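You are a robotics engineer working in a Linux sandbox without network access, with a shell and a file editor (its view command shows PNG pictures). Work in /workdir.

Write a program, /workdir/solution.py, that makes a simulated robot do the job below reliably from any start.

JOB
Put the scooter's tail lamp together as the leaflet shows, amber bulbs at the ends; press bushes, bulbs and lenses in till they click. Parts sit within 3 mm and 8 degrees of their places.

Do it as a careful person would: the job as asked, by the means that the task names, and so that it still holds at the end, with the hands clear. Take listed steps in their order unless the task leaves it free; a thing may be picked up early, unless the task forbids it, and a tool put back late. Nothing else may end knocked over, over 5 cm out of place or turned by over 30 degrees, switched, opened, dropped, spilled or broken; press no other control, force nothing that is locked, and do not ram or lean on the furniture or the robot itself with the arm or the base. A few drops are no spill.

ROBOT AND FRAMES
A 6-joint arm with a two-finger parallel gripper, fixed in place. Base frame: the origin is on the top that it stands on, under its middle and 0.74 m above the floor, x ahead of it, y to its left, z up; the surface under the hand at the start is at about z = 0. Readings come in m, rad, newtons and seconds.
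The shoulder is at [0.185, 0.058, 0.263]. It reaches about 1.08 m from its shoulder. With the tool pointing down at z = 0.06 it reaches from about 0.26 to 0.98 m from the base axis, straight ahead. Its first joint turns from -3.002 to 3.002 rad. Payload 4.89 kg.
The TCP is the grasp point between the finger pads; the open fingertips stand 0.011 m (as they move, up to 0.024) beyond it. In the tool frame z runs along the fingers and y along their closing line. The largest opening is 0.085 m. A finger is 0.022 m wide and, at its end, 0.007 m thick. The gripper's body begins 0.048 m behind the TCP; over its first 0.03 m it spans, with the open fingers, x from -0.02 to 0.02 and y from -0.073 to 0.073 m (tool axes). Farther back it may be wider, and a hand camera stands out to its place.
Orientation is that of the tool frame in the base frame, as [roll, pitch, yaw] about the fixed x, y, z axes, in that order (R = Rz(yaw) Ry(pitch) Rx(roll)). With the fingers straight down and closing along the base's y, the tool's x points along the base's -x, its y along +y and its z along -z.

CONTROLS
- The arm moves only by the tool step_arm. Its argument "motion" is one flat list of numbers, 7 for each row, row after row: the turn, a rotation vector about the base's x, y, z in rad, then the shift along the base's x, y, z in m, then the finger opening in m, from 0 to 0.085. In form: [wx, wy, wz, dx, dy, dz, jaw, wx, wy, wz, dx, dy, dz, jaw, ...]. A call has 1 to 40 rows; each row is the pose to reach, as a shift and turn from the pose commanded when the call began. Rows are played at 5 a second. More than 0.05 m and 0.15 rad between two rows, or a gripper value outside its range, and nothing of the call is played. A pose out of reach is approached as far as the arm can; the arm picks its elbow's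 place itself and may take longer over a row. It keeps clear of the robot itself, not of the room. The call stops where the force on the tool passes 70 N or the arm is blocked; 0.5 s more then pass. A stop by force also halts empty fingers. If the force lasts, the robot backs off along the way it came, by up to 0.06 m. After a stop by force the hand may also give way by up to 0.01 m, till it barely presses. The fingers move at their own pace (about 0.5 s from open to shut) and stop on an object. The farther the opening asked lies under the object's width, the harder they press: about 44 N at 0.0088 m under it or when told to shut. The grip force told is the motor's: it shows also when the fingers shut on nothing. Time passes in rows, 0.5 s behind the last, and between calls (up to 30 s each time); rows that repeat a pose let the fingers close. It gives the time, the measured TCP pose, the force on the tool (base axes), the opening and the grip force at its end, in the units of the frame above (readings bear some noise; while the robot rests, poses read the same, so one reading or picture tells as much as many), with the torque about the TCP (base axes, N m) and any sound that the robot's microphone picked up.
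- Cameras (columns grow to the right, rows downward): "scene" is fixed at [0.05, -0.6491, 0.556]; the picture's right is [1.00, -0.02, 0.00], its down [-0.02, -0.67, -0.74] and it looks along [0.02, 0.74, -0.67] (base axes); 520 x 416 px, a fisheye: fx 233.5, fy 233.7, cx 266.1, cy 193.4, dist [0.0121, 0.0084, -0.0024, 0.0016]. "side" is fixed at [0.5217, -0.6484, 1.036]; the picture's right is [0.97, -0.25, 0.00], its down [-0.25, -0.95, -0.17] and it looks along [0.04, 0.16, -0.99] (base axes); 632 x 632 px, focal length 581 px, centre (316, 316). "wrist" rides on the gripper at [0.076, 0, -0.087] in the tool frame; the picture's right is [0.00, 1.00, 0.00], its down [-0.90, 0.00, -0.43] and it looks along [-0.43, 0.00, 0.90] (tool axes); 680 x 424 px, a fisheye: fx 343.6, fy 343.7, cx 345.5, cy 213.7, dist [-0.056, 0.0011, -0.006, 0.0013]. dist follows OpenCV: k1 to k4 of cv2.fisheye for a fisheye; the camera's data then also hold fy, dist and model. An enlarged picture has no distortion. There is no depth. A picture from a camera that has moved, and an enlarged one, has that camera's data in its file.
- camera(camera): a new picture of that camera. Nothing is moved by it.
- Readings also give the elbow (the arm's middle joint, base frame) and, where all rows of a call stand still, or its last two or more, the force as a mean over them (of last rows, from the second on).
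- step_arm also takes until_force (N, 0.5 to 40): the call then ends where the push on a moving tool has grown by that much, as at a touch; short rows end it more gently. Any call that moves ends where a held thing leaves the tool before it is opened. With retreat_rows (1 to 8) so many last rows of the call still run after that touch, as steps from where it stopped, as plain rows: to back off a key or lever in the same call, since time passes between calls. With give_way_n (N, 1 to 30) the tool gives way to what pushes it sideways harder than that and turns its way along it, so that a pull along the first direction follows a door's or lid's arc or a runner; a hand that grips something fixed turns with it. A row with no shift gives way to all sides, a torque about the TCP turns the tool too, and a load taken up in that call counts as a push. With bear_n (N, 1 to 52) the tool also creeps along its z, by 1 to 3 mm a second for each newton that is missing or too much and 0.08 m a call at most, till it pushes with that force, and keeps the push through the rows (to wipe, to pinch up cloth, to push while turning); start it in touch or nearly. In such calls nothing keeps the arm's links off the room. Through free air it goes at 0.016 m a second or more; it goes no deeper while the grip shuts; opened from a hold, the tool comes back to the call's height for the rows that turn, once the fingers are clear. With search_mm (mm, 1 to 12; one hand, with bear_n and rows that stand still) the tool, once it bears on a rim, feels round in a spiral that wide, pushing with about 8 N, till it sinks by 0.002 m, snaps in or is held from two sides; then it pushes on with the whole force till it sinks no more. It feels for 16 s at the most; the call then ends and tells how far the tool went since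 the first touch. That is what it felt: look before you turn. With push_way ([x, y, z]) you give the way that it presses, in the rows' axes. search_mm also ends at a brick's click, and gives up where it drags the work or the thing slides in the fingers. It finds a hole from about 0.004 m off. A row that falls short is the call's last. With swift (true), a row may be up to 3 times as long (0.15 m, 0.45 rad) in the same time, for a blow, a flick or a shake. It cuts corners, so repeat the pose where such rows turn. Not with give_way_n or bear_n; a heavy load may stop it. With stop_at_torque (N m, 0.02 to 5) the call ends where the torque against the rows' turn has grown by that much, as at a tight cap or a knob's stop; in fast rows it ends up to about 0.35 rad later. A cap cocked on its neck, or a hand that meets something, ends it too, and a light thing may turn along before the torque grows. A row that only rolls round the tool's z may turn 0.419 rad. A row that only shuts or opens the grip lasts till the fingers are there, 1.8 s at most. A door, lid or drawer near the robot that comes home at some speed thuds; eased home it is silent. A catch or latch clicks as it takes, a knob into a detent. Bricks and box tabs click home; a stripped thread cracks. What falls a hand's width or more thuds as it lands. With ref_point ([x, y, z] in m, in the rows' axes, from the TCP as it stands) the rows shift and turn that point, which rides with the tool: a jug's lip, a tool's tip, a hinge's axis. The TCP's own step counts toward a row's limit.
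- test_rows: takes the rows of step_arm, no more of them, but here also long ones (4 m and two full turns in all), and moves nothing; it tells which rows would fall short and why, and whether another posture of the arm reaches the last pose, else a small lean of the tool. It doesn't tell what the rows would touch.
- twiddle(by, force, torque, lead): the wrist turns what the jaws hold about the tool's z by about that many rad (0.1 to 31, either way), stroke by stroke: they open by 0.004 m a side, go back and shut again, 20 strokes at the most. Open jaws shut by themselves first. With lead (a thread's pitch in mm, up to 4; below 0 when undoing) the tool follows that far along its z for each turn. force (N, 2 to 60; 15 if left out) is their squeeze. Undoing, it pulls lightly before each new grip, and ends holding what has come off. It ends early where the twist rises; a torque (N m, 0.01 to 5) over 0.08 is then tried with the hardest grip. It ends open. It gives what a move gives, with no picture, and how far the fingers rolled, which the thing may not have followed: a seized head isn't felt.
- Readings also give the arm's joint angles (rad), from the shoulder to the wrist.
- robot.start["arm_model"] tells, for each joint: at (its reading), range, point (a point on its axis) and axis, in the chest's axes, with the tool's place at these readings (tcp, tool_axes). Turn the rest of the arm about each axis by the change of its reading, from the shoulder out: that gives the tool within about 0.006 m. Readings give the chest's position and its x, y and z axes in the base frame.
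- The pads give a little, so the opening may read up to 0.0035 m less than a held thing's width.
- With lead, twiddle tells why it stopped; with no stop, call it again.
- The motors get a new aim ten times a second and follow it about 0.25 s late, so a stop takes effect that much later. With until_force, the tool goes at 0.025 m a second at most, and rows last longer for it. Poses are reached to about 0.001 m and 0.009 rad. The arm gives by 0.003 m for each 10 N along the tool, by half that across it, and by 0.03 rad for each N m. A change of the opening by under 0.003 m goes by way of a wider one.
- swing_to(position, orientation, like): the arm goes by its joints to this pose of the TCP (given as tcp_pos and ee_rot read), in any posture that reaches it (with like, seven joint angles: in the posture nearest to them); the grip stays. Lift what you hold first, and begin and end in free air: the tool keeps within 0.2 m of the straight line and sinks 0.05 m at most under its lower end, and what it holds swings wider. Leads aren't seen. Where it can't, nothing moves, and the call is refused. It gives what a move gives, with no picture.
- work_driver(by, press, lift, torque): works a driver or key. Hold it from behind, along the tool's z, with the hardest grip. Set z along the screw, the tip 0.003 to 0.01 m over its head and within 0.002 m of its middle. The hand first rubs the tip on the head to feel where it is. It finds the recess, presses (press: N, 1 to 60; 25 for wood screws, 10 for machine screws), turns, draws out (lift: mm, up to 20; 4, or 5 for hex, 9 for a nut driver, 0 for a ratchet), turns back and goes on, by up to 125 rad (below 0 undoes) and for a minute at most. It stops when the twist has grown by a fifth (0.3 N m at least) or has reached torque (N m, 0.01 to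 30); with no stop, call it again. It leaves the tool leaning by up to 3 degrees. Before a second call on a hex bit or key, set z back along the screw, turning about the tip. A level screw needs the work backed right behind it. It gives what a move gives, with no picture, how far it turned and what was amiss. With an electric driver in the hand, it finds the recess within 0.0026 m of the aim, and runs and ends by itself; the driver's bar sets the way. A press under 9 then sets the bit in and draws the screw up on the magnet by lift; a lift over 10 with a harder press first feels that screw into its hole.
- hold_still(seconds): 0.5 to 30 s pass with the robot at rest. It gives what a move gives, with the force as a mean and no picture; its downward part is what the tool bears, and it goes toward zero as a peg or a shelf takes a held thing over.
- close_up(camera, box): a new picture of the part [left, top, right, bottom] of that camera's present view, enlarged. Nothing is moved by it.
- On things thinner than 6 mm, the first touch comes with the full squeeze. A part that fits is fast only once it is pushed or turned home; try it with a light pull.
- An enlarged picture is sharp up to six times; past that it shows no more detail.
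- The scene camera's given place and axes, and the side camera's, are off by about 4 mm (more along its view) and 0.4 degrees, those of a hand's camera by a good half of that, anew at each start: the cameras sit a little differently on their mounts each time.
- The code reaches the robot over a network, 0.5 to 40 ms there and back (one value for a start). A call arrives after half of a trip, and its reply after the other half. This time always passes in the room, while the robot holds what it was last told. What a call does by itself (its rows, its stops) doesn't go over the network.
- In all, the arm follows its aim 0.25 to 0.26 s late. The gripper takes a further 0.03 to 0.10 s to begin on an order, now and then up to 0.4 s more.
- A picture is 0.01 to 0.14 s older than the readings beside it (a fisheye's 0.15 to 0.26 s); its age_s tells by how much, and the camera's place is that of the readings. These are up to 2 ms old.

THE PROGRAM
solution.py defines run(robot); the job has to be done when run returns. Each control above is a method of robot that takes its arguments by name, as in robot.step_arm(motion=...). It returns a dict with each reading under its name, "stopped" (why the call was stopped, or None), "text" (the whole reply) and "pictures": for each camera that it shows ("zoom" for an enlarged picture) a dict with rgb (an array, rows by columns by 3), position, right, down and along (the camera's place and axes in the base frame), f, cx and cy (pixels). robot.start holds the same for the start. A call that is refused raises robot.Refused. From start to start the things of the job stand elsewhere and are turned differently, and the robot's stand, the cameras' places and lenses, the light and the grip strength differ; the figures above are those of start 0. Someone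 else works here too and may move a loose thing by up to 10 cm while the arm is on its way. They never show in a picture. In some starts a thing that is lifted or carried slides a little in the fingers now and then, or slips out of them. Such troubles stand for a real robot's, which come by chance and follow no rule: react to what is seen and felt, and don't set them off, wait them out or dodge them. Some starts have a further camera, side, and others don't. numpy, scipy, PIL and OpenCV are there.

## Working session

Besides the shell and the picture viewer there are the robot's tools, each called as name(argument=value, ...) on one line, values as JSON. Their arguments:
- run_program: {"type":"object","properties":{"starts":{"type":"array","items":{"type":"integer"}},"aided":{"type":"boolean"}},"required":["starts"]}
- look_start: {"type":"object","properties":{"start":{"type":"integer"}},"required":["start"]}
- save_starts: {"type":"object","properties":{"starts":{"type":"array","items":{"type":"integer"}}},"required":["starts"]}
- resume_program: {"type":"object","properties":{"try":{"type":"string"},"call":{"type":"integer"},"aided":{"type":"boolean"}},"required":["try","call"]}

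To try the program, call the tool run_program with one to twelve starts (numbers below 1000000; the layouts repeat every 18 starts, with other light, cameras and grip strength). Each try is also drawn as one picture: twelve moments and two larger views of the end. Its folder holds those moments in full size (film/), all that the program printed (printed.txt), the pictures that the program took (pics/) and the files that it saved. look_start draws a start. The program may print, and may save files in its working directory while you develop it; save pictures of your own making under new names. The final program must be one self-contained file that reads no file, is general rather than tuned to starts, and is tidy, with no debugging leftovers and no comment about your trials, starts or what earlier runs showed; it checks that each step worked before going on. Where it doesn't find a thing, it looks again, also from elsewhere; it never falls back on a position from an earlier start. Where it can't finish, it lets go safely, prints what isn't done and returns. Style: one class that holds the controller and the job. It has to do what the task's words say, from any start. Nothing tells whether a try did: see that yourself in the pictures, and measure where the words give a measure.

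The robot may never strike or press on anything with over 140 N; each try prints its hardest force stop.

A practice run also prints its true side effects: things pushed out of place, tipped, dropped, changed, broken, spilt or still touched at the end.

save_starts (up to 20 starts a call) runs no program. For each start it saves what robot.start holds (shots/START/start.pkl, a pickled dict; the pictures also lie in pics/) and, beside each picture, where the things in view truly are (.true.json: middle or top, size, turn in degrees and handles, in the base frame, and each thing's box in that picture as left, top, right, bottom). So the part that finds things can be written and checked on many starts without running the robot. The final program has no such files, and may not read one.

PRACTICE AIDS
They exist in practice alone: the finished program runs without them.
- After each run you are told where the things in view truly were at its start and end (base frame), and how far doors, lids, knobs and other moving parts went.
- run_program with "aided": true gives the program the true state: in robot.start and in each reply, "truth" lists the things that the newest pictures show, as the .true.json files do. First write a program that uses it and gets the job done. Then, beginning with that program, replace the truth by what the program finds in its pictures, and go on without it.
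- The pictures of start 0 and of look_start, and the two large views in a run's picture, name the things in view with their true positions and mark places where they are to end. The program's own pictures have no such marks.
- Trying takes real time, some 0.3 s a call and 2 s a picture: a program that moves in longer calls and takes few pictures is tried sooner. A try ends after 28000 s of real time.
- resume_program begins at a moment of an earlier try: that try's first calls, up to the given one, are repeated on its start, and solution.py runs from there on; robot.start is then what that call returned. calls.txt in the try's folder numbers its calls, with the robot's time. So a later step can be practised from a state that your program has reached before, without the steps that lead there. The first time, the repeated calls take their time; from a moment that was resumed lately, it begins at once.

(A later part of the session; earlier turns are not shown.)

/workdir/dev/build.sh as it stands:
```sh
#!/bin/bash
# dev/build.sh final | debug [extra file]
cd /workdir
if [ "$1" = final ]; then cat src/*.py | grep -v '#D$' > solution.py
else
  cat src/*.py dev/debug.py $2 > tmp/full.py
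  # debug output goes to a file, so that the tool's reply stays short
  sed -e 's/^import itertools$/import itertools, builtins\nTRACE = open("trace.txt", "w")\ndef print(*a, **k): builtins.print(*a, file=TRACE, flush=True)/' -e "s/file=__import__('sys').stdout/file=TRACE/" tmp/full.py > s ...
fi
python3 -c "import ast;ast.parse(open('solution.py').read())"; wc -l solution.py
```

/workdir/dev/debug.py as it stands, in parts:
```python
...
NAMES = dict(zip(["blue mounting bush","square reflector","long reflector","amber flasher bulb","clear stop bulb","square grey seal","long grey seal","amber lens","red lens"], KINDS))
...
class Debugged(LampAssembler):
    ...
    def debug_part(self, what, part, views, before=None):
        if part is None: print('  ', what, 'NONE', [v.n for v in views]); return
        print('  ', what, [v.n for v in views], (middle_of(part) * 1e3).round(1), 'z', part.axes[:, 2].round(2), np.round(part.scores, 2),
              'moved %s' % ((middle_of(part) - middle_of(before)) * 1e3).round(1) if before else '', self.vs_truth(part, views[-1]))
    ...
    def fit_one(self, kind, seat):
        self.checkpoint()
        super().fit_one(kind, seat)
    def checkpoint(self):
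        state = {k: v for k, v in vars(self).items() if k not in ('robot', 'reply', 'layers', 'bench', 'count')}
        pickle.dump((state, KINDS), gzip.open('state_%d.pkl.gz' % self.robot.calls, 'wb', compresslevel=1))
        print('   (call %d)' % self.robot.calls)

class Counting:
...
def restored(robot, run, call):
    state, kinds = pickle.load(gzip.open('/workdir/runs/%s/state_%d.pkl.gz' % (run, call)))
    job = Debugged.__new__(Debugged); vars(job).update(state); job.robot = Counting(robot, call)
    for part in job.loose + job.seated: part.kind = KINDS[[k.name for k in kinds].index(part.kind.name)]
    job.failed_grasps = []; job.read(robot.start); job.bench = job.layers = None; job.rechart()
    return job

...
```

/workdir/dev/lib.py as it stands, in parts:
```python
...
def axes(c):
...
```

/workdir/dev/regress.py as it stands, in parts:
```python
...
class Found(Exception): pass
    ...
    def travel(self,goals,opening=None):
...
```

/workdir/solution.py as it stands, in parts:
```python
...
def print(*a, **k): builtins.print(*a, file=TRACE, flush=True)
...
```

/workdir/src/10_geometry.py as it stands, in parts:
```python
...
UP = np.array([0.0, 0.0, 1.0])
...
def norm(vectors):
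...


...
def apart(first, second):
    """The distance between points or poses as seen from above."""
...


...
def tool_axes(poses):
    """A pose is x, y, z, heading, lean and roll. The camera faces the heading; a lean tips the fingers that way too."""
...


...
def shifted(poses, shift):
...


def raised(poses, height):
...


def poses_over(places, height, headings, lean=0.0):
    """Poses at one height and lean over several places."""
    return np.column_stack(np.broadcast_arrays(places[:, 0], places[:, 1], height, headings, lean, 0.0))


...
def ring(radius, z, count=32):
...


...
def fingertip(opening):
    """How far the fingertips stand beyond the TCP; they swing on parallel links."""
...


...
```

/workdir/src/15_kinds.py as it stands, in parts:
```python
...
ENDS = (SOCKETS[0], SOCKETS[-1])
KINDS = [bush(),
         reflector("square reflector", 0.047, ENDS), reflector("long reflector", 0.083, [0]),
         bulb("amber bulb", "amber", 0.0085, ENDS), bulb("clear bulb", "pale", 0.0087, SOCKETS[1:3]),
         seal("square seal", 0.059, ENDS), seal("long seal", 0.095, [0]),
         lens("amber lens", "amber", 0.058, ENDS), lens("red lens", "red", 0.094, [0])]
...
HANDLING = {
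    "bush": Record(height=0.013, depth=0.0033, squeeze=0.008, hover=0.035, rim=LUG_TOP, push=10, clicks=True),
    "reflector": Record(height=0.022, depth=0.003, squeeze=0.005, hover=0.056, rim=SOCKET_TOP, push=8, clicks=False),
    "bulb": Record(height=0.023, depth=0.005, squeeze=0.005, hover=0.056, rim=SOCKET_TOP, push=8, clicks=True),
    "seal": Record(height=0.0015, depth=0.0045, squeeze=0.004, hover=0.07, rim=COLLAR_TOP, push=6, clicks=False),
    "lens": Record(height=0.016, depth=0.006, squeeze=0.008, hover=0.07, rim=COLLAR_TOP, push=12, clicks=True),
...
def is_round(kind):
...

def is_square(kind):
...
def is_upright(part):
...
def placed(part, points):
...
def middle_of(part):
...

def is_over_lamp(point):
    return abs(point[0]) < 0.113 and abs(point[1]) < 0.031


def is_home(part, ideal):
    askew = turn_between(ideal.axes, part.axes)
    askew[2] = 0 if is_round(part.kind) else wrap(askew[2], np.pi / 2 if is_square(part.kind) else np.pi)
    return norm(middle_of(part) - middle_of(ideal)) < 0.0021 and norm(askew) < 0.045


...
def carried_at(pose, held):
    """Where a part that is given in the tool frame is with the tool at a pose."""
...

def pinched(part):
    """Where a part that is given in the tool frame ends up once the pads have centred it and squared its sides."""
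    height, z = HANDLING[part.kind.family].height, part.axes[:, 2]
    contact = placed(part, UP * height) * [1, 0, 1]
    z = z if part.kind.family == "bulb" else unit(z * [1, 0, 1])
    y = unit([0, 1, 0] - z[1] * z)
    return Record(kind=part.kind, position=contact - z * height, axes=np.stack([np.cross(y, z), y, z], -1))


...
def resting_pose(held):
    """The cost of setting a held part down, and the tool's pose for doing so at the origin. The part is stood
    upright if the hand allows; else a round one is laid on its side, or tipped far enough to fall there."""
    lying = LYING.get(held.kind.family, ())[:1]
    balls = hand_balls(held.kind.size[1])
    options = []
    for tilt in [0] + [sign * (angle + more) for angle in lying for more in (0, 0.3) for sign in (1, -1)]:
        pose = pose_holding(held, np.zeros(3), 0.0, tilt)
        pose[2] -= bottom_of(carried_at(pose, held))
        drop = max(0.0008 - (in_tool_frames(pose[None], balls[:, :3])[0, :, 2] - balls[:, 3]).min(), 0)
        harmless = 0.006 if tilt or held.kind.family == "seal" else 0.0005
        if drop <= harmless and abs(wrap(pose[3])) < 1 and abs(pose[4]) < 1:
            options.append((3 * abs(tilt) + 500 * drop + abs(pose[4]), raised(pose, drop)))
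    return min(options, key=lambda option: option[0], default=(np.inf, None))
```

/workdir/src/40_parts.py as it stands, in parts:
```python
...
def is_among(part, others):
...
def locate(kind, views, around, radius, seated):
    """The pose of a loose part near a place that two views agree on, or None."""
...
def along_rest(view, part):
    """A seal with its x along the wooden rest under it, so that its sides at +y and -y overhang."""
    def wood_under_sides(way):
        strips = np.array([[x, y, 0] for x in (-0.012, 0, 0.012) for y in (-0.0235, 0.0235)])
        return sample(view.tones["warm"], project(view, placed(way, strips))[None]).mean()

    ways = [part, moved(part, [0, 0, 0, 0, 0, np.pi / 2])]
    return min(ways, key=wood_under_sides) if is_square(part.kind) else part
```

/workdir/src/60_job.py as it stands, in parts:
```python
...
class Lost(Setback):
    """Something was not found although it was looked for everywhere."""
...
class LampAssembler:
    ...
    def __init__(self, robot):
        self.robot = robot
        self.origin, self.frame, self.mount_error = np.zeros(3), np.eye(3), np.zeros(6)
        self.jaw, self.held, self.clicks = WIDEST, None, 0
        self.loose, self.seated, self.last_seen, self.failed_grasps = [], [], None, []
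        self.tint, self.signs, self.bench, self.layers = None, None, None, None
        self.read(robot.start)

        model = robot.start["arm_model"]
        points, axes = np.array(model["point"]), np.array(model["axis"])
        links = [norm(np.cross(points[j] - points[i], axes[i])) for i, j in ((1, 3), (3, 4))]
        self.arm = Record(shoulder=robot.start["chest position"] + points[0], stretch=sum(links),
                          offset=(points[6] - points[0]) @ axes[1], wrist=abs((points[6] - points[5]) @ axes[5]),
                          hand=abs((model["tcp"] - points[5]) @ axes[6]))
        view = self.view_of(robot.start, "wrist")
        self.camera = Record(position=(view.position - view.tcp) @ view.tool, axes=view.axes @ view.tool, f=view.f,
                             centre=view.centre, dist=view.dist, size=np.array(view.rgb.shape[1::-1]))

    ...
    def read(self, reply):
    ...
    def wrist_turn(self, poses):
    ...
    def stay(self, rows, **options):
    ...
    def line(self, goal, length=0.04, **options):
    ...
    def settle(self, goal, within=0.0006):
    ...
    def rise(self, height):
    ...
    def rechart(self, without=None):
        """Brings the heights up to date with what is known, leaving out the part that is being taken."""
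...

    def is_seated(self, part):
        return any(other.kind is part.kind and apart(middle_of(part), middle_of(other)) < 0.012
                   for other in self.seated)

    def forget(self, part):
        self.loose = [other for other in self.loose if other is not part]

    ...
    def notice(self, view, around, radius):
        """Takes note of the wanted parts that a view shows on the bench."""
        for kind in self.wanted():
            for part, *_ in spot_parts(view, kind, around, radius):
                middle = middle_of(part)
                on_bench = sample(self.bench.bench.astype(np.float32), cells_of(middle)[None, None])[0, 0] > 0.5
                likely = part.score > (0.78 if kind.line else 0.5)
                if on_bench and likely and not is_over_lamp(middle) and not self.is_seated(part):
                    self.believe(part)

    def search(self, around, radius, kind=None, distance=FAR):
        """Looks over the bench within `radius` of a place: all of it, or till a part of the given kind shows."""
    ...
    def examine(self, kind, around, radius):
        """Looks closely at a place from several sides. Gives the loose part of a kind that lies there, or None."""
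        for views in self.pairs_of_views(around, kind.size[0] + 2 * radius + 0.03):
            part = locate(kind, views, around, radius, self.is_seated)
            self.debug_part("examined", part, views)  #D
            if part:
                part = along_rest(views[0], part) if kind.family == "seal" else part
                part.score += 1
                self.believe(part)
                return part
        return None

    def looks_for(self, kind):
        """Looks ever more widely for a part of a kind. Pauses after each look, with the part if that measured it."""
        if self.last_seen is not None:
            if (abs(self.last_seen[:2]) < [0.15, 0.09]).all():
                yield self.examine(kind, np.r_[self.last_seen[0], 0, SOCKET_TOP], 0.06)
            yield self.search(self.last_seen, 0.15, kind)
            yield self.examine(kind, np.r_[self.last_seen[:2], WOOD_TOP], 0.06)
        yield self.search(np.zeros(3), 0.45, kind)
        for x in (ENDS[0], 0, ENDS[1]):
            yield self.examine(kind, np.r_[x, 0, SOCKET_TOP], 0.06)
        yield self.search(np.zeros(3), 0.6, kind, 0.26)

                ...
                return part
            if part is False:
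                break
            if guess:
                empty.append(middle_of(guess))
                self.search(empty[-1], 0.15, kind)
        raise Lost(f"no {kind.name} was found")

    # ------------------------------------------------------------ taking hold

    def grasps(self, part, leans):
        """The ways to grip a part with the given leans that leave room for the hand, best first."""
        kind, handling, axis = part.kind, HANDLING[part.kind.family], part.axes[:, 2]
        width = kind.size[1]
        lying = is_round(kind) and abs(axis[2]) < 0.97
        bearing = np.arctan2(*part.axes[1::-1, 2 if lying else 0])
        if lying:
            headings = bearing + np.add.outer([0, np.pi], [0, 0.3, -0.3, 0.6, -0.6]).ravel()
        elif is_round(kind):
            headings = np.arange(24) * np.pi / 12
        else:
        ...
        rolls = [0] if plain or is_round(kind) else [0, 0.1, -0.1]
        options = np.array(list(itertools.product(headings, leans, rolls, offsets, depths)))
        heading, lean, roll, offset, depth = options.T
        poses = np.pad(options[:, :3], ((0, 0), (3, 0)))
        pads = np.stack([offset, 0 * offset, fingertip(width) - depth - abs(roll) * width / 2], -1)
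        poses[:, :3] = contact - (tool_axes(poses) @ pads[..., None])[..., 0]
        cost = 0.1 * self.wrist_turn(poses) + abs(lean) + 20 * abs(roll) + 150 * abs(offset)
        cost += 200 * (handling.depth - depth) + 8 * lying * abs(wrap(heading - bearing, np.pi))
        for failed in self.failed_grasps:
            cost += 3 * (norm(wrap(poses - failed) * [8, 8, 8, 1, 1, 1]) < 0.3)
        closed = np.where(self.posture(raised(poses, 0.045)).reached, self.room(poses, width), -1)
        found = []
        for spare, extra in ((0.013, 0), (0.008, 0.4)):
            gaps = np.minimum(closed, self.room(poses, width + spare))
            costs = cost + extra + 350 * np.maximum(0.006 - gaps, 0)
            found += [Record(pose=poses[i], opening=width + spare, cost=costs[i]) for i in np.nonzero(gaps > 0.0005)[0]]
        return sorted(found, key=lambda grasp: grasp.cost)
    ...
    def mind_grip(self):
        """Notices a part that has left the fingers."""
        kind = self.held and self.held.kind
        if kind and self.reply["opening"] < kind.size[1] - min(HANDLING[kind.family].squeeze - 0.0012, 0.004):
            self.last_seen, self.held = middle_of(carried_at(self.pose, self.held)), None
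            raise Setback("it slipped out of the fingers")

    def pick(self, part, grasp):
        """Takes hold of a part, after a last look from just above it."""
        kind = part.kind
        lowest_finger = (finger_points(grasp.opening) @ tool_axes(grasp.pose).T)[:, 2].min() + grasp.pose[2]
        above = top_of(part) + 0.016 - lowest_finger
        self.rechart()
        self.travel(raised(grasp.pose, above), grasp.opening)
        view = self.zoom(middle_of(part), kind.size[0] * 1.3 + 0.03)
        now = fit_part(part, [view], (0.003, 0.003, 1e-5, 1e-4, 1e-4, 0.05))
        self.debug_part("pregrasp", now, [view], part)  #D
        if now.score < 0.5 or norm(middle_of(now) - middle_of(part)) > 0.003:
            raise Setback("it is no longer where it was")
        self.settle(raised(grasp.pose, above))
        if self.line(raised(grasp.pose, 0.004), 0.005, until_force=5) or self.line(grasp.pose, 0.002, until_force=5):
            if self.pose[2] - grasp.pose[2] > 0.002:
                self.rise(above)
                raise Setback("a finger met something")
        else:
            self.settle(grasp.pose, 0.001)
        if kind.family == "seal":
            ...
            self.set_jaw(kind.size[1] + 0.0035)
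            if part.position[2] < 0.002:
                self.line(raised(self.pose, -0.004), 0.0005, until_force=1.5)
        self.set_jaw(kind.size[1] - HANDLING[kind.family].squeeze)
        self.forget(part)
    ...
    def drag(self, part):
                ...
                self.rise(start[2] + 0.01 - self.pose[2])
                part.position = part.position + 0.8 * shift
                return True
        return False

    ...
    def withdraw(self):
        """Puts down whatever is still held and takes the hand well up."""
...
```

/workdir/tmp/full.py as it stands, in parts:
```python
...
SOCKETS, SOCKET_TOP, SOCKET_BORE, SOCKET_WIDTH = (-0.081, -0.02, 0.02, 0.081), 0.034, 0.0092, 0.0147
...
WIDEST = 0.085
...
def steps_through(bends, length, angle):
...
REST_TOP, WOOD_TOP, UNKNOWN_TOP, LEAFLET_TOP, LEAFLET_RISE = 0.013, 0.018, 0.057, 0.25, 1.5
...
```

```bash
cd /workdir; python3 - <<'E'
def edit(path):
    global s,p
    if p: open(p,'w').write(s)
    p=path
    if p: s=open(p).read()
def rep(a,b):
    global s
    assert s.count(a)==1,(s.count(a),a)
    s=s.replace(a,b)
p=None
edit('src/15_kinds.py')
rep('''    return norm(middle_of(part) - middle_of(ideal)) < 0.0021 and norm(askew) < 0.045
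''','''    most_off, most_askew = (0.0028, 0.08) if part.kind.family == "seal" else (0.0021, 0.045)
    return norm(middle_of(part) - middle_of(ideal)) < most_off and norm(askew) < most_askew
''')
rep('''        harmless = 0.006 if tilt or held.kind.family == "seal" else 0.0005
''','''        harmless = 0.012 if held.kind.family == "seal" else 0.006 if tilt else 0.0005
''')
rep('''def pinched(part):''','''def ways_across(part, plain):
    """The ways to set the fingers' closing line across a part, as (heading, roll, skew, cost).
    The skew is the part of the roll that does not follow the part's own slope; plain ways have no roll."""
    if is_round(part.kind) and abs(part.axes[2, 2]) >= 0.97:
        return [(heading, 0, 0, 0) for heading in np.arange(24) * np.pi / 12]
    if is_round(part.kind):
        bearing = np.arctan2(part.axes[1, 2], part.axes[0, 2])
        return [(bearing + end + off, 0, 0, 8 * abs(off)) for end in (0, np.pi) for off in (0, 0.3, -0.3, 0.6, -0.6)]
    on_rest = part.kind.family == "seal" and is_upright(part) and part.position[2] > 0.004
    lines = part.axes.T[:2] if is_square(part.kind) and not on_rest else part.axes.T[1:2]
    return [(np.arctan2(-x, y), 0 if plain else np.arcsin(z) + skew, skew, 20 * abs(skew))
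            for x, y, z in (*lines, *-lines) if abs(z) < 0.8 for skew in ([0] if plain else [0, 0.1, -0.1])]


def pinched(part):''')
edit('src/10_geometry.py')
rep('''def poses_over(''','''def drawn_back(pose, height):
    """The pose taken up by a height, square to the fingers' closing line."""
    across = tool_axes(pose)[:, 1]
    way = UP - across[2] * across
    return shifted(pose, way * height / way[2])


def poses_over(''')
edit('src/40_parts.py')
rep('''    return min(ways, key=wood_under_sides) if is_square(part.kind) else part
''','''    return min(ways, key=wood_under_sides) if is_square(part.kind) else part
''')
edit('src/60_job.py')
rep('''        self.loose, self.seated, self.last_seen, self.failed_grasps = [], [], None, []
''','''        self.loose, self.seated, self.failed_grasps = [], [], []
        self.last_seen, self.dropped_at = None, None
''')
a=s.index('    def is_seated('); b=s.index('    def forget(')
s=s[:a]+s[b:]
rep('''not self.is_seated(part):''','''not is_among(part, self.seated):''')
rep('''locate(kind, views, around, radius, self.is_seated)''','''locate(kind, views, around, radius, self.seated)''')
a=s.index('    def looks_for('); b=s.index('    # ------------------------------------------------------------ taking hold')
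s=s[:a]+'''    def examine_known(self, kind, near=None):
        """Examines the loose parts of a kind one by one, the likeliest first, and searches around any that is gone."""
        def promise(part):
            return min(part.score, 0.8) + 0.3 * part.axes[2, 2] - norm(middle_of(part) - self.pose[:3])

        def is_open(part):
            return (part.kind is kind and sum(norm(middle_of(part) - place) < 0.015 for place in empty) < 2
                    and (near is None or apart(middle_of(part), near) < 0.15))

        empty = []
        while len(empty) < 6 and any(map(is_open, self.loose)):
            self.rechart()
            guess = max(filter(is_open, self.loose), key=promise)
            self.forget(guess)
            yield self.examine(kind, middle_of(guess), 0.025)
            empty.append(middle_of(guess))
            self.search(empty[-1], 0.15, kind)

    def looks_for(self, kind):
        """Looks ever more widely for a part of a kind, first for one that has just gone astray.
        Yields what each close look finds."""
        self.rechart()
        last = self.last_seen
        if last is not None and all(apart(middle_of(part), last) > 0.01 for part in self.loose):
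            yield self.examine(kind, np.r_[last[:2], WOOD_TOP], 0.06)
            if abs(last[0]) < 0.15 and 0.02 < abs(last[1]) < 0.09:
                yield self.examine(kind, np.r_[last[0], 0, SOCKET_TOP], 0.06)
            self.search(last, 0.15, kind)
            yield from self.examine_known(kind, last)
        yield from self.examine_known(kind)
        self.search(np.zeros(3), 0.45, kind)
        yield from self.examine_known(kind)
        places = [] if self.dropped_at is None else ring(0.07, WOOD_TOP, 5) + self.dropped_at * [1, 1, 0]
        for place in [*places, *(np.array([x, 0, SOCKET_TOP]) for x in (ENDS[0], 0, ENDS[1]))]:
            with suppress(Hemmed):
                yield self.examine(kind, place, 0.06)
        self.search(np.zeros(3), 0.6, kind, 0.26)
        yield from self.examine_known(kind)

    def find(self, kind):
        """A loose part of a kind with its exact pose."""
        part = next(filter(None, self.looks_for(kind)), None)
        if part is None:
            raise Lost(f"no {kind.name} was found")
        return part

'''+s[b:]
a=s.index('        kind, handling, axis = part.kind'); b=s.index('        for failed in self.failed_grasps:')
s=s[:a]+'''        handling, width = HANDLING[part.kind.family], part.kind.size[1]
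        contact = placed(part, UP * (handling.height + 0.002 * min(part.axes[2, 2], 0)))
        plain = leans == [0] and is_upright(part)
        offsets = [0, 0.002, -0.002] + ([] if plain else [0.0045, -0.0045])
        depths = {min(depth, contact[2] - 0.0008) for depth in (handling.depth, handling.depth if plain else 0.0025)}
        options = [(*way, *more) for way in ways_across(part, plain) for more in itertools.product(leans, offsets, depths)]
        heading, roll, skew, cost, lean, offset, depth = np.reshape(options, (-1, 7)).T
        turns = Rotation.from_euler("ZXY", np.column_stack([heading, roll, -lean]))
        poses = np.pad(turns.as_euler("ZYX") * [1, -1, 1], ((0, 0), (3, 0)))
        pads = np.stack([offset, 0 * offset, fingertip(width) - depth - abs(skew) * width / 2], -1)
        poses[:, :3] = contact - (tool_axes(poses) @ pads[..., None])[..., 0]
        cost += 0.1 * self.wrist_turn(poses) + abs(lean) + abs(roll) + 150 * abs(offset) + 200 * (handling.depth - depth)
'''+s[b:]
rep('''            self.last_seen, self.held = middle_of(carried_at(self.pose, self.held)), None
''','''            self.last_seen = self.dropped_at = middle_of(carried_at(self.pose, self.held))
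            self.held = None
''')
rep('''        self.travel(raised(grasp.pose, above), grasp.opening)
''','''        start = self.travel(drawn_back(grasp.pose, above), grasp.opening)
''')
rep('''        self.settle(raised(grasp.pose, above))
        if self.line(raised(grasp.pose, 0.004), 0.005, until_force=5) or self.line(grasp.pose, 0.002, until_force=5):
            if self.pose[2] - grasp.pose[2] > 0.002:
                self.rise(above)
''','''        self.settle(start)
        if (self.line(drawn_back(grasp.pose, 0.004), 0.005, until_force=5)
                or self.line(grasp.pose, 0.002, until_force=5)):
            if self.pose[2] - grasp.pose[2] > 0.002:
                self.line(start, 0.008)
''')
rep('''            if part.position[2] < 0.002:
''','''            if middle_of(part)[2] < 0.0035:
''')
rep('''                part.position = part.position + 0.8 * shift
''','''                part.position = part.position + 0.8 * shift
                self.last_seen = middle_of(part)
''')
edit(None)
E
sed -i 's/job.failed_grasps = \[\]; job.read/job.failed_grasps = []; job.dropped_at = vars(job).get("dropped_at"); job.read/' dev/debug.py
dev/build.sh final; python3 dev/lint.py | grep -v "shadows\|unused local"; for f in src/*.py; do awk -v f=$f '!/#D$/ && length > 120 {print "LONG "f":"FNR": "$0}' $f; done
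time OMP_NUM_THREADS=1 python3 dev/regress.py
```

```text
1677 solution.py
unused __init__
unused run
long 2
LONG src/60_job.py:434:         options = [(*way, *more) for way in ways_across(part, plain) for more in itertools.product(leans, offsets, depths)]
LONG src/60_job.py:440:         cost += 0.1 * self.wrist_turn(poses) + abs(lean) + abs(roll) + 150 * abs(offset) + 200 * (handling.depth - depth)
190 190 [(18, np.float64(6.283185307179576)), (103, np.float64(6.283185307179586)), (150, np.float64(6.283185293012534))]
real	0m50.361s
user	0m49.765s
sys	0m2.433s
```

```bash
cd /workdir; python3 - <<'E'
def edit(path):
    global s,p
    if p: open(p,'w').write(s)
    p=path
    if p: s=open(p).read()
def rep(a,b):
    global s
    assert s.count(a)==1,(s.count(a),a)
    s=s.replace(a,b)
p=None
edit('src/15_kinds.py')
rep('''    on_rest = part.kind.family == "seal" and is_upright(part) and part.position[2] > 0.004
    lines = part.axes.T[:2] if is_square(part.kind) and not on_rest else part.axes.T[1:2]
''','''    lines = part.axes.T[:2] if is_square(part.kind) and not is_on_rest(part) else part.axes.T[1:2]
''')
rep('''def is_over_lamp(''','''def is_on_rest(part):
    return part.kind.family == "seal" and is_upright(part) and 0.004 < part.position[2] < 0.016


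def is_over_lamp(''')
edit('src/60_job.py')
rep('''along_rest(views[0], part) if kind.family == "seal" else part''','''along_rest(views[0], part) if is_on_rest(part) else part''')
rep('''        options = [(*way, *more) for way in ways_across(part, plain) for more in itertools.product(leans, offsets, depths)]
        heading, roll, skew, cost, lean, offset, depth = np.reshape(options, (-1, 7)).T
''','''        options = itertools.product(ways_across(part, plain), leans, offsets, depths)
        heading, roll, skew, cost, lean, offset, depth = np.array([(*way, *more) for way, *more in options]).T
''')
rep('''        cost += 0.1 * self.wrist_turn(poses) + abs(lean) + abs(roll) + 150 * abs(offset) + 200 * (handling.depth - depth)
''','''        cost += 0.1 * self.wrist_turn(poses) + abs(lean) + abs(roll)
        cost += 150 * abs(offset) + 200 * (handling.depth - depth)
''')
edit('src/15_kinds.py')
rep('''    return [(np.arctan2(-x, y), 0 if plain else np.arcsin(z) + skew, skew, 20 * abs(skew))
            for x, y, z in (*lines, *-lines) if abs(z) < 0.8 for skew in ([0] if plain else [0, 0.1, -0.1])]
''','''    return [(np.arctan2(-x, y), 0 if plain else np.arctan2(z, np.hypot(x, y)) + skew, skew, 20 * abs(skew))
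            for x, y, z in (*lines, *-lines) for skew in ([0] if plain else [0, 0.1, -0.1])]
''')
edit('dev/debug.py')
rep('''print('  ', what, 'NONE', [v.n for v in views]); return''','''print('  ', what, 'NONE', [v.n for v in views], [((t['p'] * 1e3).round().tolist(), t['tilt']) for t in views[0].truth if NAMES.get(t['name']) is self.kind_now]); return''')
rep('''        self.checkpoint()
''','''        self.checkpoint(); self.kind_now = kind
''')
rep('''('robot', 'reply', 'layers', 'bench', 'count')''','''('robot', 'reply', 'layers', 'bench', 'count', 'kind_now')''')
edit(None)
E
cat > dev/drop2.py <<'E'

import random, inspect
class Dropping(Debugged):
    chance, families = 1.0, ('reflector', 'seal', 'lens')
    def fit_one(self, kind, seat):
        self.dice = random.Random(hash((round(float(self.origin[0]), 3), round(float(self.origin[1]), 3), len(self.seated), KINDS.index(kind), SEED)))
        self.to_drop = kind.family in self.families and self.dice.random() < self.chance
        try: super().fit_one(kind, seat)
        except Setback as s:
            print('  GAVE UP', s); self.withdraw()
            if kind.family != 'lens' and self.dice.random() < 0: raise
    def play(self, poses, **options):
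        if self.held and self.to_drop and inspect.stack()[1].function == 'travel' and inspect.stack()[2].function == 'put_in':
            self.to_drop = False
            poses = steps_through(np.vstack([self.pose, poses]), 0.02, 0.135)
            near = [i for i, p in enumerate(poses) if 0.015 < max(abs(p[0]) - 0.083, abs(p[1])) < 0.075]
            k = self.dice.choice(near) if near else self.dice.randrange(len(poses))
            poses = poses[:k + 1]
            super().play(np.vstack([poses, poses[-1:]]))
            jaw = self.jaw; self.jaw = min(jaw + 0.016, WIDEST); self.stay(3); self.jaw = jaw; self.stay(3)
            print('  DROPPED', self.held.kind.name, 'at', (carried_at(self.pose, self.held).position * 1e3).round(), self.reply['opening'])
            return 'dropped'
        return super().play(poses, **options)
SEED = 1
def make(robot): return Dropping(Counting(robot))
E
dev/build.sh debug dev/drop2.py
```

```text
1791 solution.py
```

run_program(starts=[0,1,2,3,4,5,6,7], aided=true)

```text
start 0: the program ran to its end; ended at 4019 s after 2539 calls; force stops 0; side effects: none; picture: runs/039_start0/film.png
truly, at the start (base frame, m): square reflector middle [0.46, -0.466, 0.012], turned -14.0 degrees; square grey seal middle [0.505, -0.056, 0.011], turned -14.0 degrees; long reflector middle [0.393, -0.214, 0.012], turned -109.0 degrees; long grey seal middle [0.68, -0.22, 0.011], turned -36.0 degrees; square reflector middle [0.351, -0.344, 0.012], turned 4.0 degrees; square grey seal middle [0.554, -0.138, 0.011], turned -43.0 degrees; amber lens middle [0.683, -0.668, 0.014], turned -165.0 degrees; amber flasher bulb middle [0.496, -0.203, 0.017], turned -151.0 degrees; red lens middle [0.739, -0.507, 0.014], turned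 -34.0 degrees; clear stop bulb middle [0.625, -0.426, 0.017], turned -146.0 degrees; clear stop bulb middle [0.443, -0.293, 0.017], turned -49.0 degrees; amber lens middle [0.562, -0.583, 0.014], turned -76.0 degrees; amber flasher bulb middle [0.542, -0.429, 0.023], turned -49.0 degrees; blue mounting bush middle [0.806, -0.317, 0.009], turned 121.0 degrees; blue mounting bush middle [0.822, -0.498, 0.009], turned -174.0 degrees; bulb holder block middle [0.526, -0.41, 0.009], turned -49.0 degrees
truly, at the end (base frame, m): square reflector middle [0.557, -0.277, 0.032], turned 135.0 degrees; square grey seal middle [0.671, -0.391, 0.036], turned -135.0 degrees; long reflector middle [0.475, -0.276, 0.012], turned -88.0 degrees; long grey seal middle [0.672, -0.266, 0.009], turned -33.0 degrees; square reflector middle [0.58, -0.403, 0.012], turned -139.0 degrees; square grey seal middle [0.557, -0.277, 0.036], turned -45.0 degrees; amber lens middle [0.683, -0.668, 0.014], turned -165.0 degrees; amber flasher bulb middle [0.557, -0.276, 0.04], turned -147.0 degrees; red lens middle [0.614, -0.334, 0.051], turned -45.0 degrees; clear stop bulb middle [0.6, -0.319, 0.04], turned 139.0 degrees; clear stop bulb middle [0.628, -0.348, 0.04], turned -11.0 degrees; amber lens middle [0.614, -0.559, 0.014], turned -45.0 degrees; amber flasher bulb middle [0.671, -0.391, 0.04], turned -7.0 degrees; blue mounting bush middle [0.603, -0.256, 0.024], turned -179.0 degrees; blue mounting bush middle [0.691, -0.344, 0.024], turned -143.0 degrees; bulb holder block middle [0.526, -0.41, 0.009], turned -49.0 degrees

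start 1: the program ran to its end; ended at 3014 s after 2044 calls; force stops 0; side effects: none; picture: runs/039_start1/film.png
truly, at the start (base frame, m): square reflector middle [0.287, -0.229, 0.012], turned -104.0 degrees; square grey seal middle [0.526, -0.081, 0.011], turned -73.0 degrees; long reflector middle [0.456, -0.192, 0.012], turned 137.0 degrees; long grey seal middle [0.708, -0.246, 0.011], turned -50.0 degrees; square reflector middle [0.431, -0.273, 0.012], turned 120.0 degrees; square grey seal middle [0.608, -0.171, 0.011], turned -45.0 degrees; amber lens middle [0.635, -0.632, 0.014], turned -48.0 degrees; amber flasher bulb middle [0.537, -0.458, 0.017], turned 155.0 degrees; red lens middle [0.806, -0.517, 0.014], turned -49.0 degrees; clear stop bulb middle [0.691, -0.534, 0.017], turned 61.0 degrees; clear stop bulb middle [0.449, -0.389, 0.017], turned 162.0 degrees; amber lens middle [0.757, -0.599, 0.014], turned -16.0 degrees; amber flasher bulb middle [0.658, -0.573, 0.017], turned -76.0 degrees; blue mounting bush middle [0.864, -0.486, 0.009], turned -35.0 degrees; blue mounting bush middle [0.596, -0.526, 0.009], turned 79.0 degrees; bulb holder block middle [0.579, -0.44, 0.009], turned -45.0 degrees
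truly, at the end (base frame, m):

start 2: the program ran to its end; ended at 5405 s after 3262 calls; force stops 0; side effects: none; picture: runs/039_start2/film.png
truly, at the start (base frame, m): square reflector middle [0.47, -0.273, 0.012], turned 45.0 degrees; square grey seal middle [0.544, -0.074, 0.011], turned -63.0 degrees; long reflector middle [0.389, -0.46, 0.012], turned -133.0 degrees; long grey seal middle [0.751, -0.229, 0.011], turned -46.0 degrees; square reflector middle [0.369, -0.25, 0.012], turned 135.0 degrees; square grey seal middle [0.626, -0.149, 0.011], turned -16.0 degrees; amber lens middle [0.511, -0.476, 0.014], turned 59.0 degrees; amber flasher bulb middle [0.661, -0.418, 0.023], turned -48.0 degrees; red lens middle [0.897, -0.502, 0.014], turned -45.0 degrees; clear stop bulb middle [0.735, -0.555, 0.017], turned 151.0 degrees; clear stop bulb middle [0.558, -0.371, 0.017], turned 75.0 degrees; amber lens middle [0.737, -0.638, 0.014], turned 128.0 degrees; amber flasher bulb middle [0.694, -0.455, 0.023], turned -48.0 degrees; blue mounting bush middle [0.806, -0.519, 0.009], turned -119.0 degrees; blue mounting bush middle [0.987, -0.443, 0.009], turned -66.0 degrees; black pickup middle [0.472, 0.02, 0.014], turned -37.0 degrees
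truly, at the end (base frame, m): square reflector middle [0.628, -0.276, 0.032], turned 135.0 degrees; square grey seal middle [0.745, -0.307, 0.009], turned -45.0 degrees; long reflector middle [0.685, -0.333, 0.032], turned -45.0 degrees; long grey seal middle [0.684, -0.333, 0.036], turned 136.0 degrees; square reflector middle [0.742, -0.39, 0.032], turned 135.0 degrees; square grey seal middle [0.628, -0.276, 0.036], turned 135.0 degrees; amber lens middle [0.574, -0.45, 0.014], turned -75.0 degrees; amber flasher bulb middle [0.627, -0.276, 0.04], turned -54.0 degrees; red lens middle [0.489, -0.335, 0.014], turned -45.0 degrees; clear stop bulb middle [0.67, -0.319, 0.04], turned 76.0 degrees; clear stop bulb middle [0.699, -0.348, 0.04], turned 90.0 degrees; amber lens middle [0.737, -0.638, 0.014], turned 128.0 degrees; amber flasher bulb middle [0.742, -0.391, 0.04], turned -66.0 degrees; blue mounting bush middle [0.762, -0.344, 0.024], turned -120.0 degrees; blue mounting bush middle [0.674, -0.256, 0.024], turned -36.0 degrees; bulb holder block middle [0.677, -0.436, 0.009], turned -48.0 degrees

start 3: the program ran to its end; ended at 2706 s after 2012 calls; force stops 0; side effects: none; picture: runs/039_start3/film.png
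truly, at the start (base frame, m): square reflector middle [0.504, -0.141, 0.012], turned -148.0 degrees; square grey seal middle [0.439, -0.084, 0.011], turned -77.0 degrees; long reflector middle [0.441, -0.209, 0.012], turned 46.0 degrees; long grey seal middle [0.747, -0.229, 0.011], turned -43.0 degrees; square reflector middle [0.336, -0.212, 0.012], turned 25.0 degrees; square grey seal middle [0.621, -0.09, 0.011], turned -70.0 degrees; amber lens middle [0.727, -0.455, 0.014], turned -53.0 degrees; amber flasher bulb middle [0.499, -0.259, 0.017], turned 166.0 degrees; red lens middle [0.855, -0.485, 0.014], turned 162.0 degrees; clear stop bulb middle [0.618, -0.5, 0.017], turned -16.0 degrees; clear stop bulb middle [0.463, -0.359, 0.017], turned 38.0 degrees; amber lens middle [0.534, -0.621, 0.014], turned 154.0 degrees; amber flasher bulb middle [0.552, -0.479, 0.017], turned -92.0 degrees; blue mounting bush middle [0.579, -0.428, 0.009], turned -67.0 degrees; blue mounting bush middle [0.824, -0.389, 0.009], turned 32.0 degrees; black pickup middle [0.437, 0.055, 0.014], turned -37.0 degrees
truly, at the end (base frame, m):

start 4: the program ran to its end; ended at 2218 s after 1563 calls; force stops 0; side effects: none; picture: runs/039_start4/film.png
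truly, at the start (base frame, m): square reflector middle [0.452, -0.371, 0.012], turned -29.0 degrees; square grey seal middle [0.518, -0.106, 0.011], turned -76.0 degrees; long reflector middle [0.424, -0.239, 0.012], turned 95.0 degrees; long grey seal middle [0.699, -0.254, 0.011], turned -42.0 degrees; square reflector middle [0.634, 0.029, 0.012], turned 77.0 degrees; square grey seal middle [0.633, -0.183, 0.011], turned -47.0 degrees; amber lens middle [0.693, -0.542, 0.014], turned 53.0 degrees; amber flasher bulb middle [0.583, -0.417, 0.023], turned -50.0 degrees; red lens middle [0.813, -0.484, 0.014], turned -139.0 degrees; clear stop bulb middle [0.452, -0.553, 0.017], turned 58.0 degrees; clear stop bulb middle [0.506, -0.478, 0.017], turned -141.0 degrees; amber lens middle [0.756, -0.634, 0.014], turned -66.0 degrees; amber flasher bulb middle [0.548, -0.46, 0.017], turned -130.0 degrees; blue mounting bush middle [0.758, -0.317, 0.009], turned 41.0 degrees; blue mounting bush middle [0.81, -0.321, 0.009], turned 137.0 degrees; bulb holder block middle [0.599, -0.436, 0.009], turned -50.0 degrees
truly, at the end (base frame, m):

start 5: the program ran to its end; ended at 1981 s after 1786 calls; force stops 0; side effects: none; picture: runs/039_start5/film.png
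truly, at the start (base frame, m): square reflector middle [0.509, -0.384, 0.012], turned 32.0 degrees; square grey seal middle [0.623, -0.106, 0.011], turned -28.0 degrees; long reflector middle [0.576, -0.256, 0.012], turned 35.0 degrees; long grey seal middle [0.825, -0.246, 0.011], turned -45.0 degrees; square reflector middle [0.418, -0.421, 0.012], turned -112.0 degrees; square grey seal middle [0.697, -0.15, 0.011], turned -47.0 degrees; amber lens middle [0.589, -0.485, 0.014], turned -131.0 degrees; amber flasher bulb middle [0.67, -0.384, 0.023], turned -59.0 degrees; red lens middle [0.878, -0.479, 0.014], turned -129.0 degrees; clear stop bulb middle [0.654, -0.536, 0.017], turned -71.0 degrees; clear stop bulb middle [0.596, -0.321, 0.017], turned -11.0 degrees; amber lens middle [0.846, -0.667, 0.014], turned 108.0 degrees; amber flasher bulb middle [0.696, -0.426, 0.023], turned -59.0 degrees; blue mounting bush middle [0.855, -0.427, 0.009], turned 44.0 degrees; blue mounting bush middle [0.929, -0.331, 0.009], turned 18.0 degrees; red pole washer middle [0.426, -0.11, 0.019], turned -45.0 degrees
truly, at the end (base frame, m): square reflector middle [0.613, -0.298, 0.012], turned 33.0 degrees; square grey seal middle [0.812, -0.391, 0.036], turned 45.0 degrees; long reflector middle [0.755, -0.334, 0.032], turned -45.0 degrees; long grey seal middle [0.803, -0.284, 0.017], turned -54.0 degrees; square reflector middle [0.418, -0.421, 0.012], turned -112.0 degrees; square grey seal middle [0.698, -0.276, 0.035], turned 45.0 degrees; amber lens middle [0.698, -0.276, 0.05], turned -45.0 degrees; amber flasher bulb middle [0.698, -0.276, 0.04], turned -46.0 degrees; red lens middle [0.597, -0.186, 0.014], turned 134.0 degrees; clear stop bulb middle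 [0.741, -0.32, 0.04], turned -86.0 degrees; clear stop bulb middle [0.769, -0.348, 0.04], turned 75.0 degrees; amber lens middle [0.744, -0.432, 0.029], turned 109.0 degrees; amber flasher bulb middle [0.812, -0.391, 0.04], turned -45.0 degrees; blue mounting bush middle [0.832, -0.344, 0.024], turned -15.0 degrees; blue mounting bush middle [0.745, -0.257, 0.024], turned 17.0 degrees; seal rest middle [0.623, -0.106, 0.005], turned -28.0 degrees

start 6: the program ran to its end; ended at 4136 s after 2479 calls; force stops 0; side effects: none; picture: runs/039_start6/film.png
truly, at the start (base frame, m): square reflector middle [0.421, -0.477, 0.012], turned -53.0 degrees; square grey seal middle [0.5, -0.066, 0.011], turned -35.0 degrees; long reflector middle [0.407, -0.216, 0.012], turned -150.0 degrees; long grey seal middle [0.67, -0.206, 0.011], turned -45.0 degrees; square reflector middle [0.37, -0.388, 0.012], turned -137.0 degrees; square grey seal middle [0.56, -0.146, 0.011], turned -48.0 degrees; amber lens middle [0.776, -0.47, 0.014], turned -171.0 degrees; amber flasher bulb middle [0.458, -0.435, 0.017], turned -141.0 degrees; red lens middle [0.607, -0.623, 0.014], turned -138.0 degrees; clear stop bulb middle [0.558, -0.489, 0.017], turned -112.0 degrees; clear stop bulb middle [0.497, -0.197, 0.017], turned -59.0 degrees; amber lens middle [0.894, -0.485, 0.014], turned 63.0 degrees; amber flasher bulb middle [0.518, -0.47, 0.017], turned -26.0 degrees; blue mounting bush middle [0.59, -0.523, 0.009], turned 115.0 degrees; blue mounting bush middle [0.733, -0.289, 0.009], turned 113.0 degrees
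truly, at the end (base frame, m): square reflector middle [0.556, -0.276, 0.032], turned 45.0 degrees; square grey seal middle [0.671, -0.391, 0.036], turned 45.0 degrees; long reflector middle [0.614, -0.333, 0.032], turned 134.0 degrees; long grey seal middle [0.68, -0.277, 0.009], turned -44.0 degrees; square reflector middle [0.586, -0.385, 0.021], turned -39.0 degrees; square grey seal middle [0.557, -0.277, 0.036], turned 45.0 degrees; amber lens middle [0.671, -0.391, 0.052], turned 135.0 degrees; amber flasher bulb middle [0.671, -0.391, 0.04], turned -125.0 degrees; red lens middle [0.628, -0.544, 0.014], turned 136.0 degrees; clear stop bulb middle [0.6, -0.319, 0.04], turned -97.0 degrees; clear stop bulb middle [0.628, -0.348, 0.04], turned -59.0 degrees; amber lens middle [0.894, -0.485, 0.014], turned 63.0 degrees; amber flasher bulb middle [0.557, -0.276, 0.04], turned -19.0 degrees; blue mounting bush middle [0.691, -0.344, 0.024], turned -169.0 degrees; blue mounting bush middle [0.603, -0.256, 0.024], turned 71.0 degrees; bulb holder block middle [0.543, -0.404, 0.009], turned -45.0 degrees

start 7: the program ran to its end; ended at 4551 s after 2796 calls; force stops 0; side effects: none; picture: runs/039_start7/film.png
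truly, at the start (base frame, m): square reflector middle [0.39, 0.032, 0.012], turned -97.0 degrees; square grey seal middle [0.366, 0.338, 0.011], turned -25.0 degrees; long reflector middle [0.374, 0.21, 0.012], turned 129.0 degrees; long grey seal middle [0.582, 0.367, 0.011], turned -3.0 degrees; square reflector middle [0.551, 0.061, 0.012], turned -102.0 degrees; square grey seal middle [0.481, 0.373, 0.011], turned 4.0 degrees; amber lens middle [0.691, 0.045, 0.014], turned 52.0 degrees; amber flasher bulb middle [0.484, 0.132, 0.017], turned -73.0 degrees; red lens middle [0.869, 0.167, 0.014], turned 64.0 degrees; clear stop bulb middle [0.695, 0.148, 0.023], turned 0.0 degrees; clear stop bulb middle [0.498, -0.009, 0.017], turned 117.0 degrees; amber lens middle [0.82, 0.291, 0.014], turned -164.0 degrees; amber flasher bulb middle [0.643, 0.19, 0.017], turned -150.0 degrees; blue mounting bush middle [0.791, 0.225, 0.009], turned 180.0 degrees; blue mounting bush middle [0.938, 0.418, 0.009], turned 102.0 degrees; seal rest middle [0.366, 0.338, 0.005], turned -25.0 degrees
truly, at the end (base frame, m):
```

```bash
cd /workdir; cat > dev/drops.py <<'E'
import sys,glob,re,collections
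for d in sorted(glob.glob('runs/'+sys.argv[1]+'_start*')):
    print('###',d[5:])
    T=open(d+'/trace.txt').read()
    for sec in T.split('\n== ')[1:]:
        if 'DROPPED' not in sec: continue
        call=re.search(r'call (\d+)',sec)[1]
        after=sec.split('DROPPED')[1].split('\n'); head=after[0].split(' at '); at=[int(float(x)) for x in re.findall(r'-?\d+\.',head[1].split(']')[0])]
        ex=[l for l in after if 'examined' in l or 'seat [' in l]
        hit=next((i for i,l in enumerate(ex) if 'NONE' not in l),None)
        first=''
        if hit is not None:
            l=ex[hit]; b=re.findall(r'\[([^\]]*)\]',l); first='v%s %s sc%.2f err%.0f t%s'%(b[0].split(',')[0],[round(float(x)) for x in b[1].split()],min(map(float,b[3].split())),max(abs(float(x)) for x in b[-1].split()) if 'err' in l else -1,l.split('tilt')[-1].strip() if 'tilt' in l else '?')
        if hit!=0 and ex: first='miss%s '%(hit)+re.sub(r'\.0','',ex[0].split('NONE')[-1])[:70]+' '+first
        why=collections.Counter(re.sub(r'.*: (.*); trying again',r'\1',l)[:14] for l in after[2:] if 'trying again' in l and 'slipped' not in l)
        if 'drag' in sec: why['drag']=sec.count('  drag ')
        print('FAIL' if 'GAVE UP' in sec else 'ok  ',call,head[0].strip(),at,first,dict(why) or '')
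    if 'Error' in T: print(T[T.index('Traceback'):][-500:])
E
python3 dev/drops.py 039
```

```text
### 039_start0
ok   128 square reflector [-59, -71, 53] v38 [-56, -64, 12] sc0.98 err0 t0 
FAIL 190 square reflector [38, -32, 56] missNone  [47, 48] [([-81, -1, 32], 0), ([24, -83, 21], 154)]  
FAIL 440 long reflector [-107, -33, 59] v125 [-129, -56, 16] sc0.90 err1 t11 {'there is no wa': 15}
ok   712 square seal [-144, 59, 74] v181 [-140, 48, 9] sc0.92 err1 t3 
ok   794 square seal [-7, 29, 73] v192 [-6, 84, 12] sc0.99 err1 t174 
FAIL 886 long seal [-17, 64, 73] v205 [-7, 89, 9] sc0.93 err-1 t? {'drag': 15}
FAIL 1135 amber lens [-54, -27, 71] v238 [-69, -68, 29] sc0.70 err-1 t? {'it would not g': 13, 'it sits askew ': 1}
FAIL 1797 amber lens [-118, 1, 68] v342 [-136, 54, 27] sc0.83 err-1 t? {'it would not g': 14}
ok   2456 red lens [123, -20, 69] v447 [81, -18, 46] sc0.82 err1 t31 
### 039_start1
ok   162 square reflector [-152, -42, 51] v42 [-152, -42, 12] sc0.96 err0 t0 
ok   222 square reflector [-118, -72, 59] v51 [-118, -72, 12] sc0.99 err1 t0 
FAIL 288 long reflector [-128, -4, 60] missNone  [60, 61] [([-135, -5, 33], 43)]  
ok   648 square seal [-125, 54, 72] v150 [-117, 77, 9] sc0.93 err1 t3 
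FAIL 723 square seal [-31, 35, 72] v161 [4, 68, 7] sc0.94 err1 t11 {'there is no wa': 15}
FAIL 841 long seal [-16, 50, 74] v194 [-21, 67, 22] sc0.86 err1 t31 {'drag': 15}
ok   1199 amber lens [134, -56, 70] v259 [146, -64, 14] sc0.88 err1 t0 
FAIL 1251 amber lens [91, -18, 72] miss3  [266, 267] [([156, -39, 26], 144), ([-81, -1, 51], 0)] v278 [156, -40, 28] sc0.73 err2 t144 {'it would not g': 14}
ok   1962 red lens [141, 4, 80] v383 [142, 3, 35] sc0.90 err-1 t? 
### 039_start2
ok   169 square reflector [-120, -36, 53] v50 [-157, 19, 12] sc0.99 err0 t0 
ok   233 square reflector [43, -17, 55] v59 [40, -10, 52] sc0.99 err0 t0 
ok   293 long reflector [-13, -18, 59] v72 [-13, -18, 52] sc0.96 err0 t0 
ok   491 square seal [-116, 34, 73] v97 [-107, 18, 28] sc0.97 err1 t43 
FAIL 608 square seal [8, 17, 75] v113 [7, 52, 20] sc0.98 err1 t38 {'drag': 9}
ok   1160 long seal [-11, 51, 72] miss1  [262, 263] [([-18, 52, 29], 30)] v262 [-18, 52, 30] sc0.81 err1 t30 
FAIL 1253 amber lens [-59, -74, 70] v280 [-50, -100, 26] sc0.75 err4 t158 {'it would not g': 12, 'it sits askew ': 1}
FAIL 1880 amber lens [-16, -72, 80] v376 [-13, -72, 37] sc0.73 err6 t180 {'it would not g': 15}
FAIL 2558 red lens [-28, -30, 71] miss7  [488, 489] [([-46, -85, 25], 164)] v500 [-46, -86, 27] sc0.69 err2 t164 {'it sits askew ': 1, 'it would not g': 13}
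### 039_start3
ok   136 square reflector [-128, 22, 62] miss6  [54, 55] [([-209, 21, 10], 180), ([-282, -161, 10], 0)] v65 [-282, -162, 12] sc0.99 err2 t0 
FAIL 477 long reflector [-121, -49, 57] v141 [-134, -51, 15] sc0.98 err1 t11 {'there is no wa': 14}
ok   808 square seal [-103, 32, 74] v201 [-117, 47, 19] sc0.97 err2 t37 
ok   907 square seal [-130, 1, 74] v214 [-164, 26, 14] sc0.85 err1 t159 
FAIL 1004 long seal [6, 38, 74] v227 [-1, 96, 10] sc0.88 err-1 t? {'there is no wa': 13, 'drag': 2}
ok   1138 amber lens [149, -51, 72] v260 [175, -59, 14] sc0.91 err-1 t? 
FAIL 1187 amber lens [84, -38, 69] miss1  [273, 274] [] v273 [120, -130, 21] sc0.61 err-1 t? {'it would not g': 12, 'drag': 1}
FAIL 1834 red lens [36, -67, 79] v370 [28, -66, 24] sc0.68 err-1 t? {'there is no wa': 10, 'drag': 4}
### 039_start4
ok   131 square reflector [-105, -57, 54] v37 [-108, -92, 12] sc0.99 err0 t0 
ok   194 square reflector [18, 42, 78] v59 [65, 88, 12] sc0.97 err1 t0 
ok   316 long reflector [-108, -28, 60] v68 [-124, -66, 12] sc0.98 err0 t0 {'drag': 1}
ok   535 square seal [-97, 30, 75] v99 [-130, 27, 25] sc0.92 err0 t44 
ok   626 square seal [-82, 44, 73] v112 [-68, 95, 13] sc0.99 err1 t173 {'it would not g': 1}
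ok   744 long seal [-17, 43, 73] v129 [-30, 117, 6] sc0.98 err-1 t? 
ok   806 amber lens [-30, -20, 68] v138 [-21, -44, 40] sc0.90 err-1 t? 
ok   879 amber lens [114, -66, 71] v153 [153, -78, 14] sc0.74 err-1 t? 
FAIL 961 red lens [137, 22, 78] miss6  [160, 161] [([257, 64, 22], 162)] v170 [259, 65, 20] sc0.74 err1 t162 {'it would not g': 9, 'it is no longe': 1, 'drag': 3}
### 039_start5
FAIL 215 square reflector [-121, -59, 58] v57 [-125, -72, 12] sc0.99 err1 t0 {'there is no wa': 14}
ok   450 long reflector [-103, -34, 59] v122 [-111, -54, 40] sc0.97 err2 t24 {'drag': 1}
ok   753 square seal [-126, 43, 73] v169 [-103, 39, 25] sc0.97 err1 t37 
ok   843 square seal [-87, 35, 74] v182 [-84, 66, 19] sc0.95 err1 t36 
FAIL 939 long seal [-9, 75, 76] v195 [-2, 69, 16] sc0.85 err2 t11 {'there is no wa': 13, 'drag': 2}
ok   1071 amber lens [-63, -72, 70] v232 [-66, -65, 26] sc0.77 err1 t23 
FAIL 1174 amber lens [61, -31, 69] missNone  [247, 248] [([-81, 1, 52], 0), ([62, -77, 30], 90)]  
FAIL 1454 red lens [106, -67, 80] v329 [206, -90, 14] sc0.64 err3 t180 {'it is no longe': 4, 'it would not g': 2, 'drag': 8}
### 039_start6
ok   143 square reflector [127, -62, 59] v44 [126, -62, 12] sc0.99 err1 t0 
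FAIL 235 square reflector [54, -28, 54] missNone  [53, 54] [([-81, 0, 33], 0), ([17, -60, 22], 62)]  
ok   491 long reflector [-116, -32, 61] v132 [-100, -61, 12] sc0.97 err1 t0 {'drag': 2}
ok   698 square seal [-114, 37, 73] v161 [-113, 22, 28] sc0.95 err0 t44 
ok   798 square seal [-146, 72, 74] v174 [-139, 69, 10] sc0.89 err1 t3 
FAIL 866 long seal [-18, 46, 74] v183 [7, 86, 10] sc0.93 err0 t177 {'there is no wa': 15}
FAIL 983 amber lens [125, 16, 70] v216 [217, 14, 17] sc0.70 err2 t180 {'it would not g': 15}
ok   1694 amber lens [-130, 1, 70] miss2  [324, 325] [([-166, -11, 30], 90), ([306, 89, 15], 0)] v324 [-165, -11, 31] sc0.66 err1 t90 
FAIL 1786 red lens [66, -70, 81] v337 [108, -91, 27] sc0.42 err1 t164 {'it would not g': 13, 'it sits askew ': 1}
### 039_start7
ok   154 square reflector [-78, -36, 53] miss6  [43, 44] [([-230, -216, 13], 0), ([-91, -52, 22], 58)] v54 [-230, -216, 12] sc0.99 err0 t0 
ok   441 long reflector [-129, -20, 60] v127 [-141, 6, 16] sc0.88 err1 t10 {'drag': 1}
ok   656 square seal [-103, 48, 73] v158 [-140, 52, 5] sc0.99 err1 t6 
FAIL 724 square seal [-142, 61, 74] v167 [-144, 64, 5] sc0.99 err1 t6 {'a finger met s': 15}
FAIL 1031 long seal [-5, 16, 74] miss2  [215, 216] [([4, 30, 40], 41)] v215 [4, 29, 39] sc0.83 err1 t41 {'there is no wa': 15}
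FAIL 1158 amber lens [-14, -49, 100] miss1  [250, 251] [([71, -203, 15], 0), ([51, -68, 25], 155)] v250 [50, -66, 27] sc0.65 err2 t155 {'it would not g': 13, 'it sits askew ': 1}
FAIL 1827 amber lens [15, -51, 101] v356 [6, -56, 31] sc0.68 err1 t134 {'it would not g': 14}
ok   2519 red lens [150, -72, 100] v461 [150, -73, 14] sc0.92 err-1 t? {'it would not g': 3}
```

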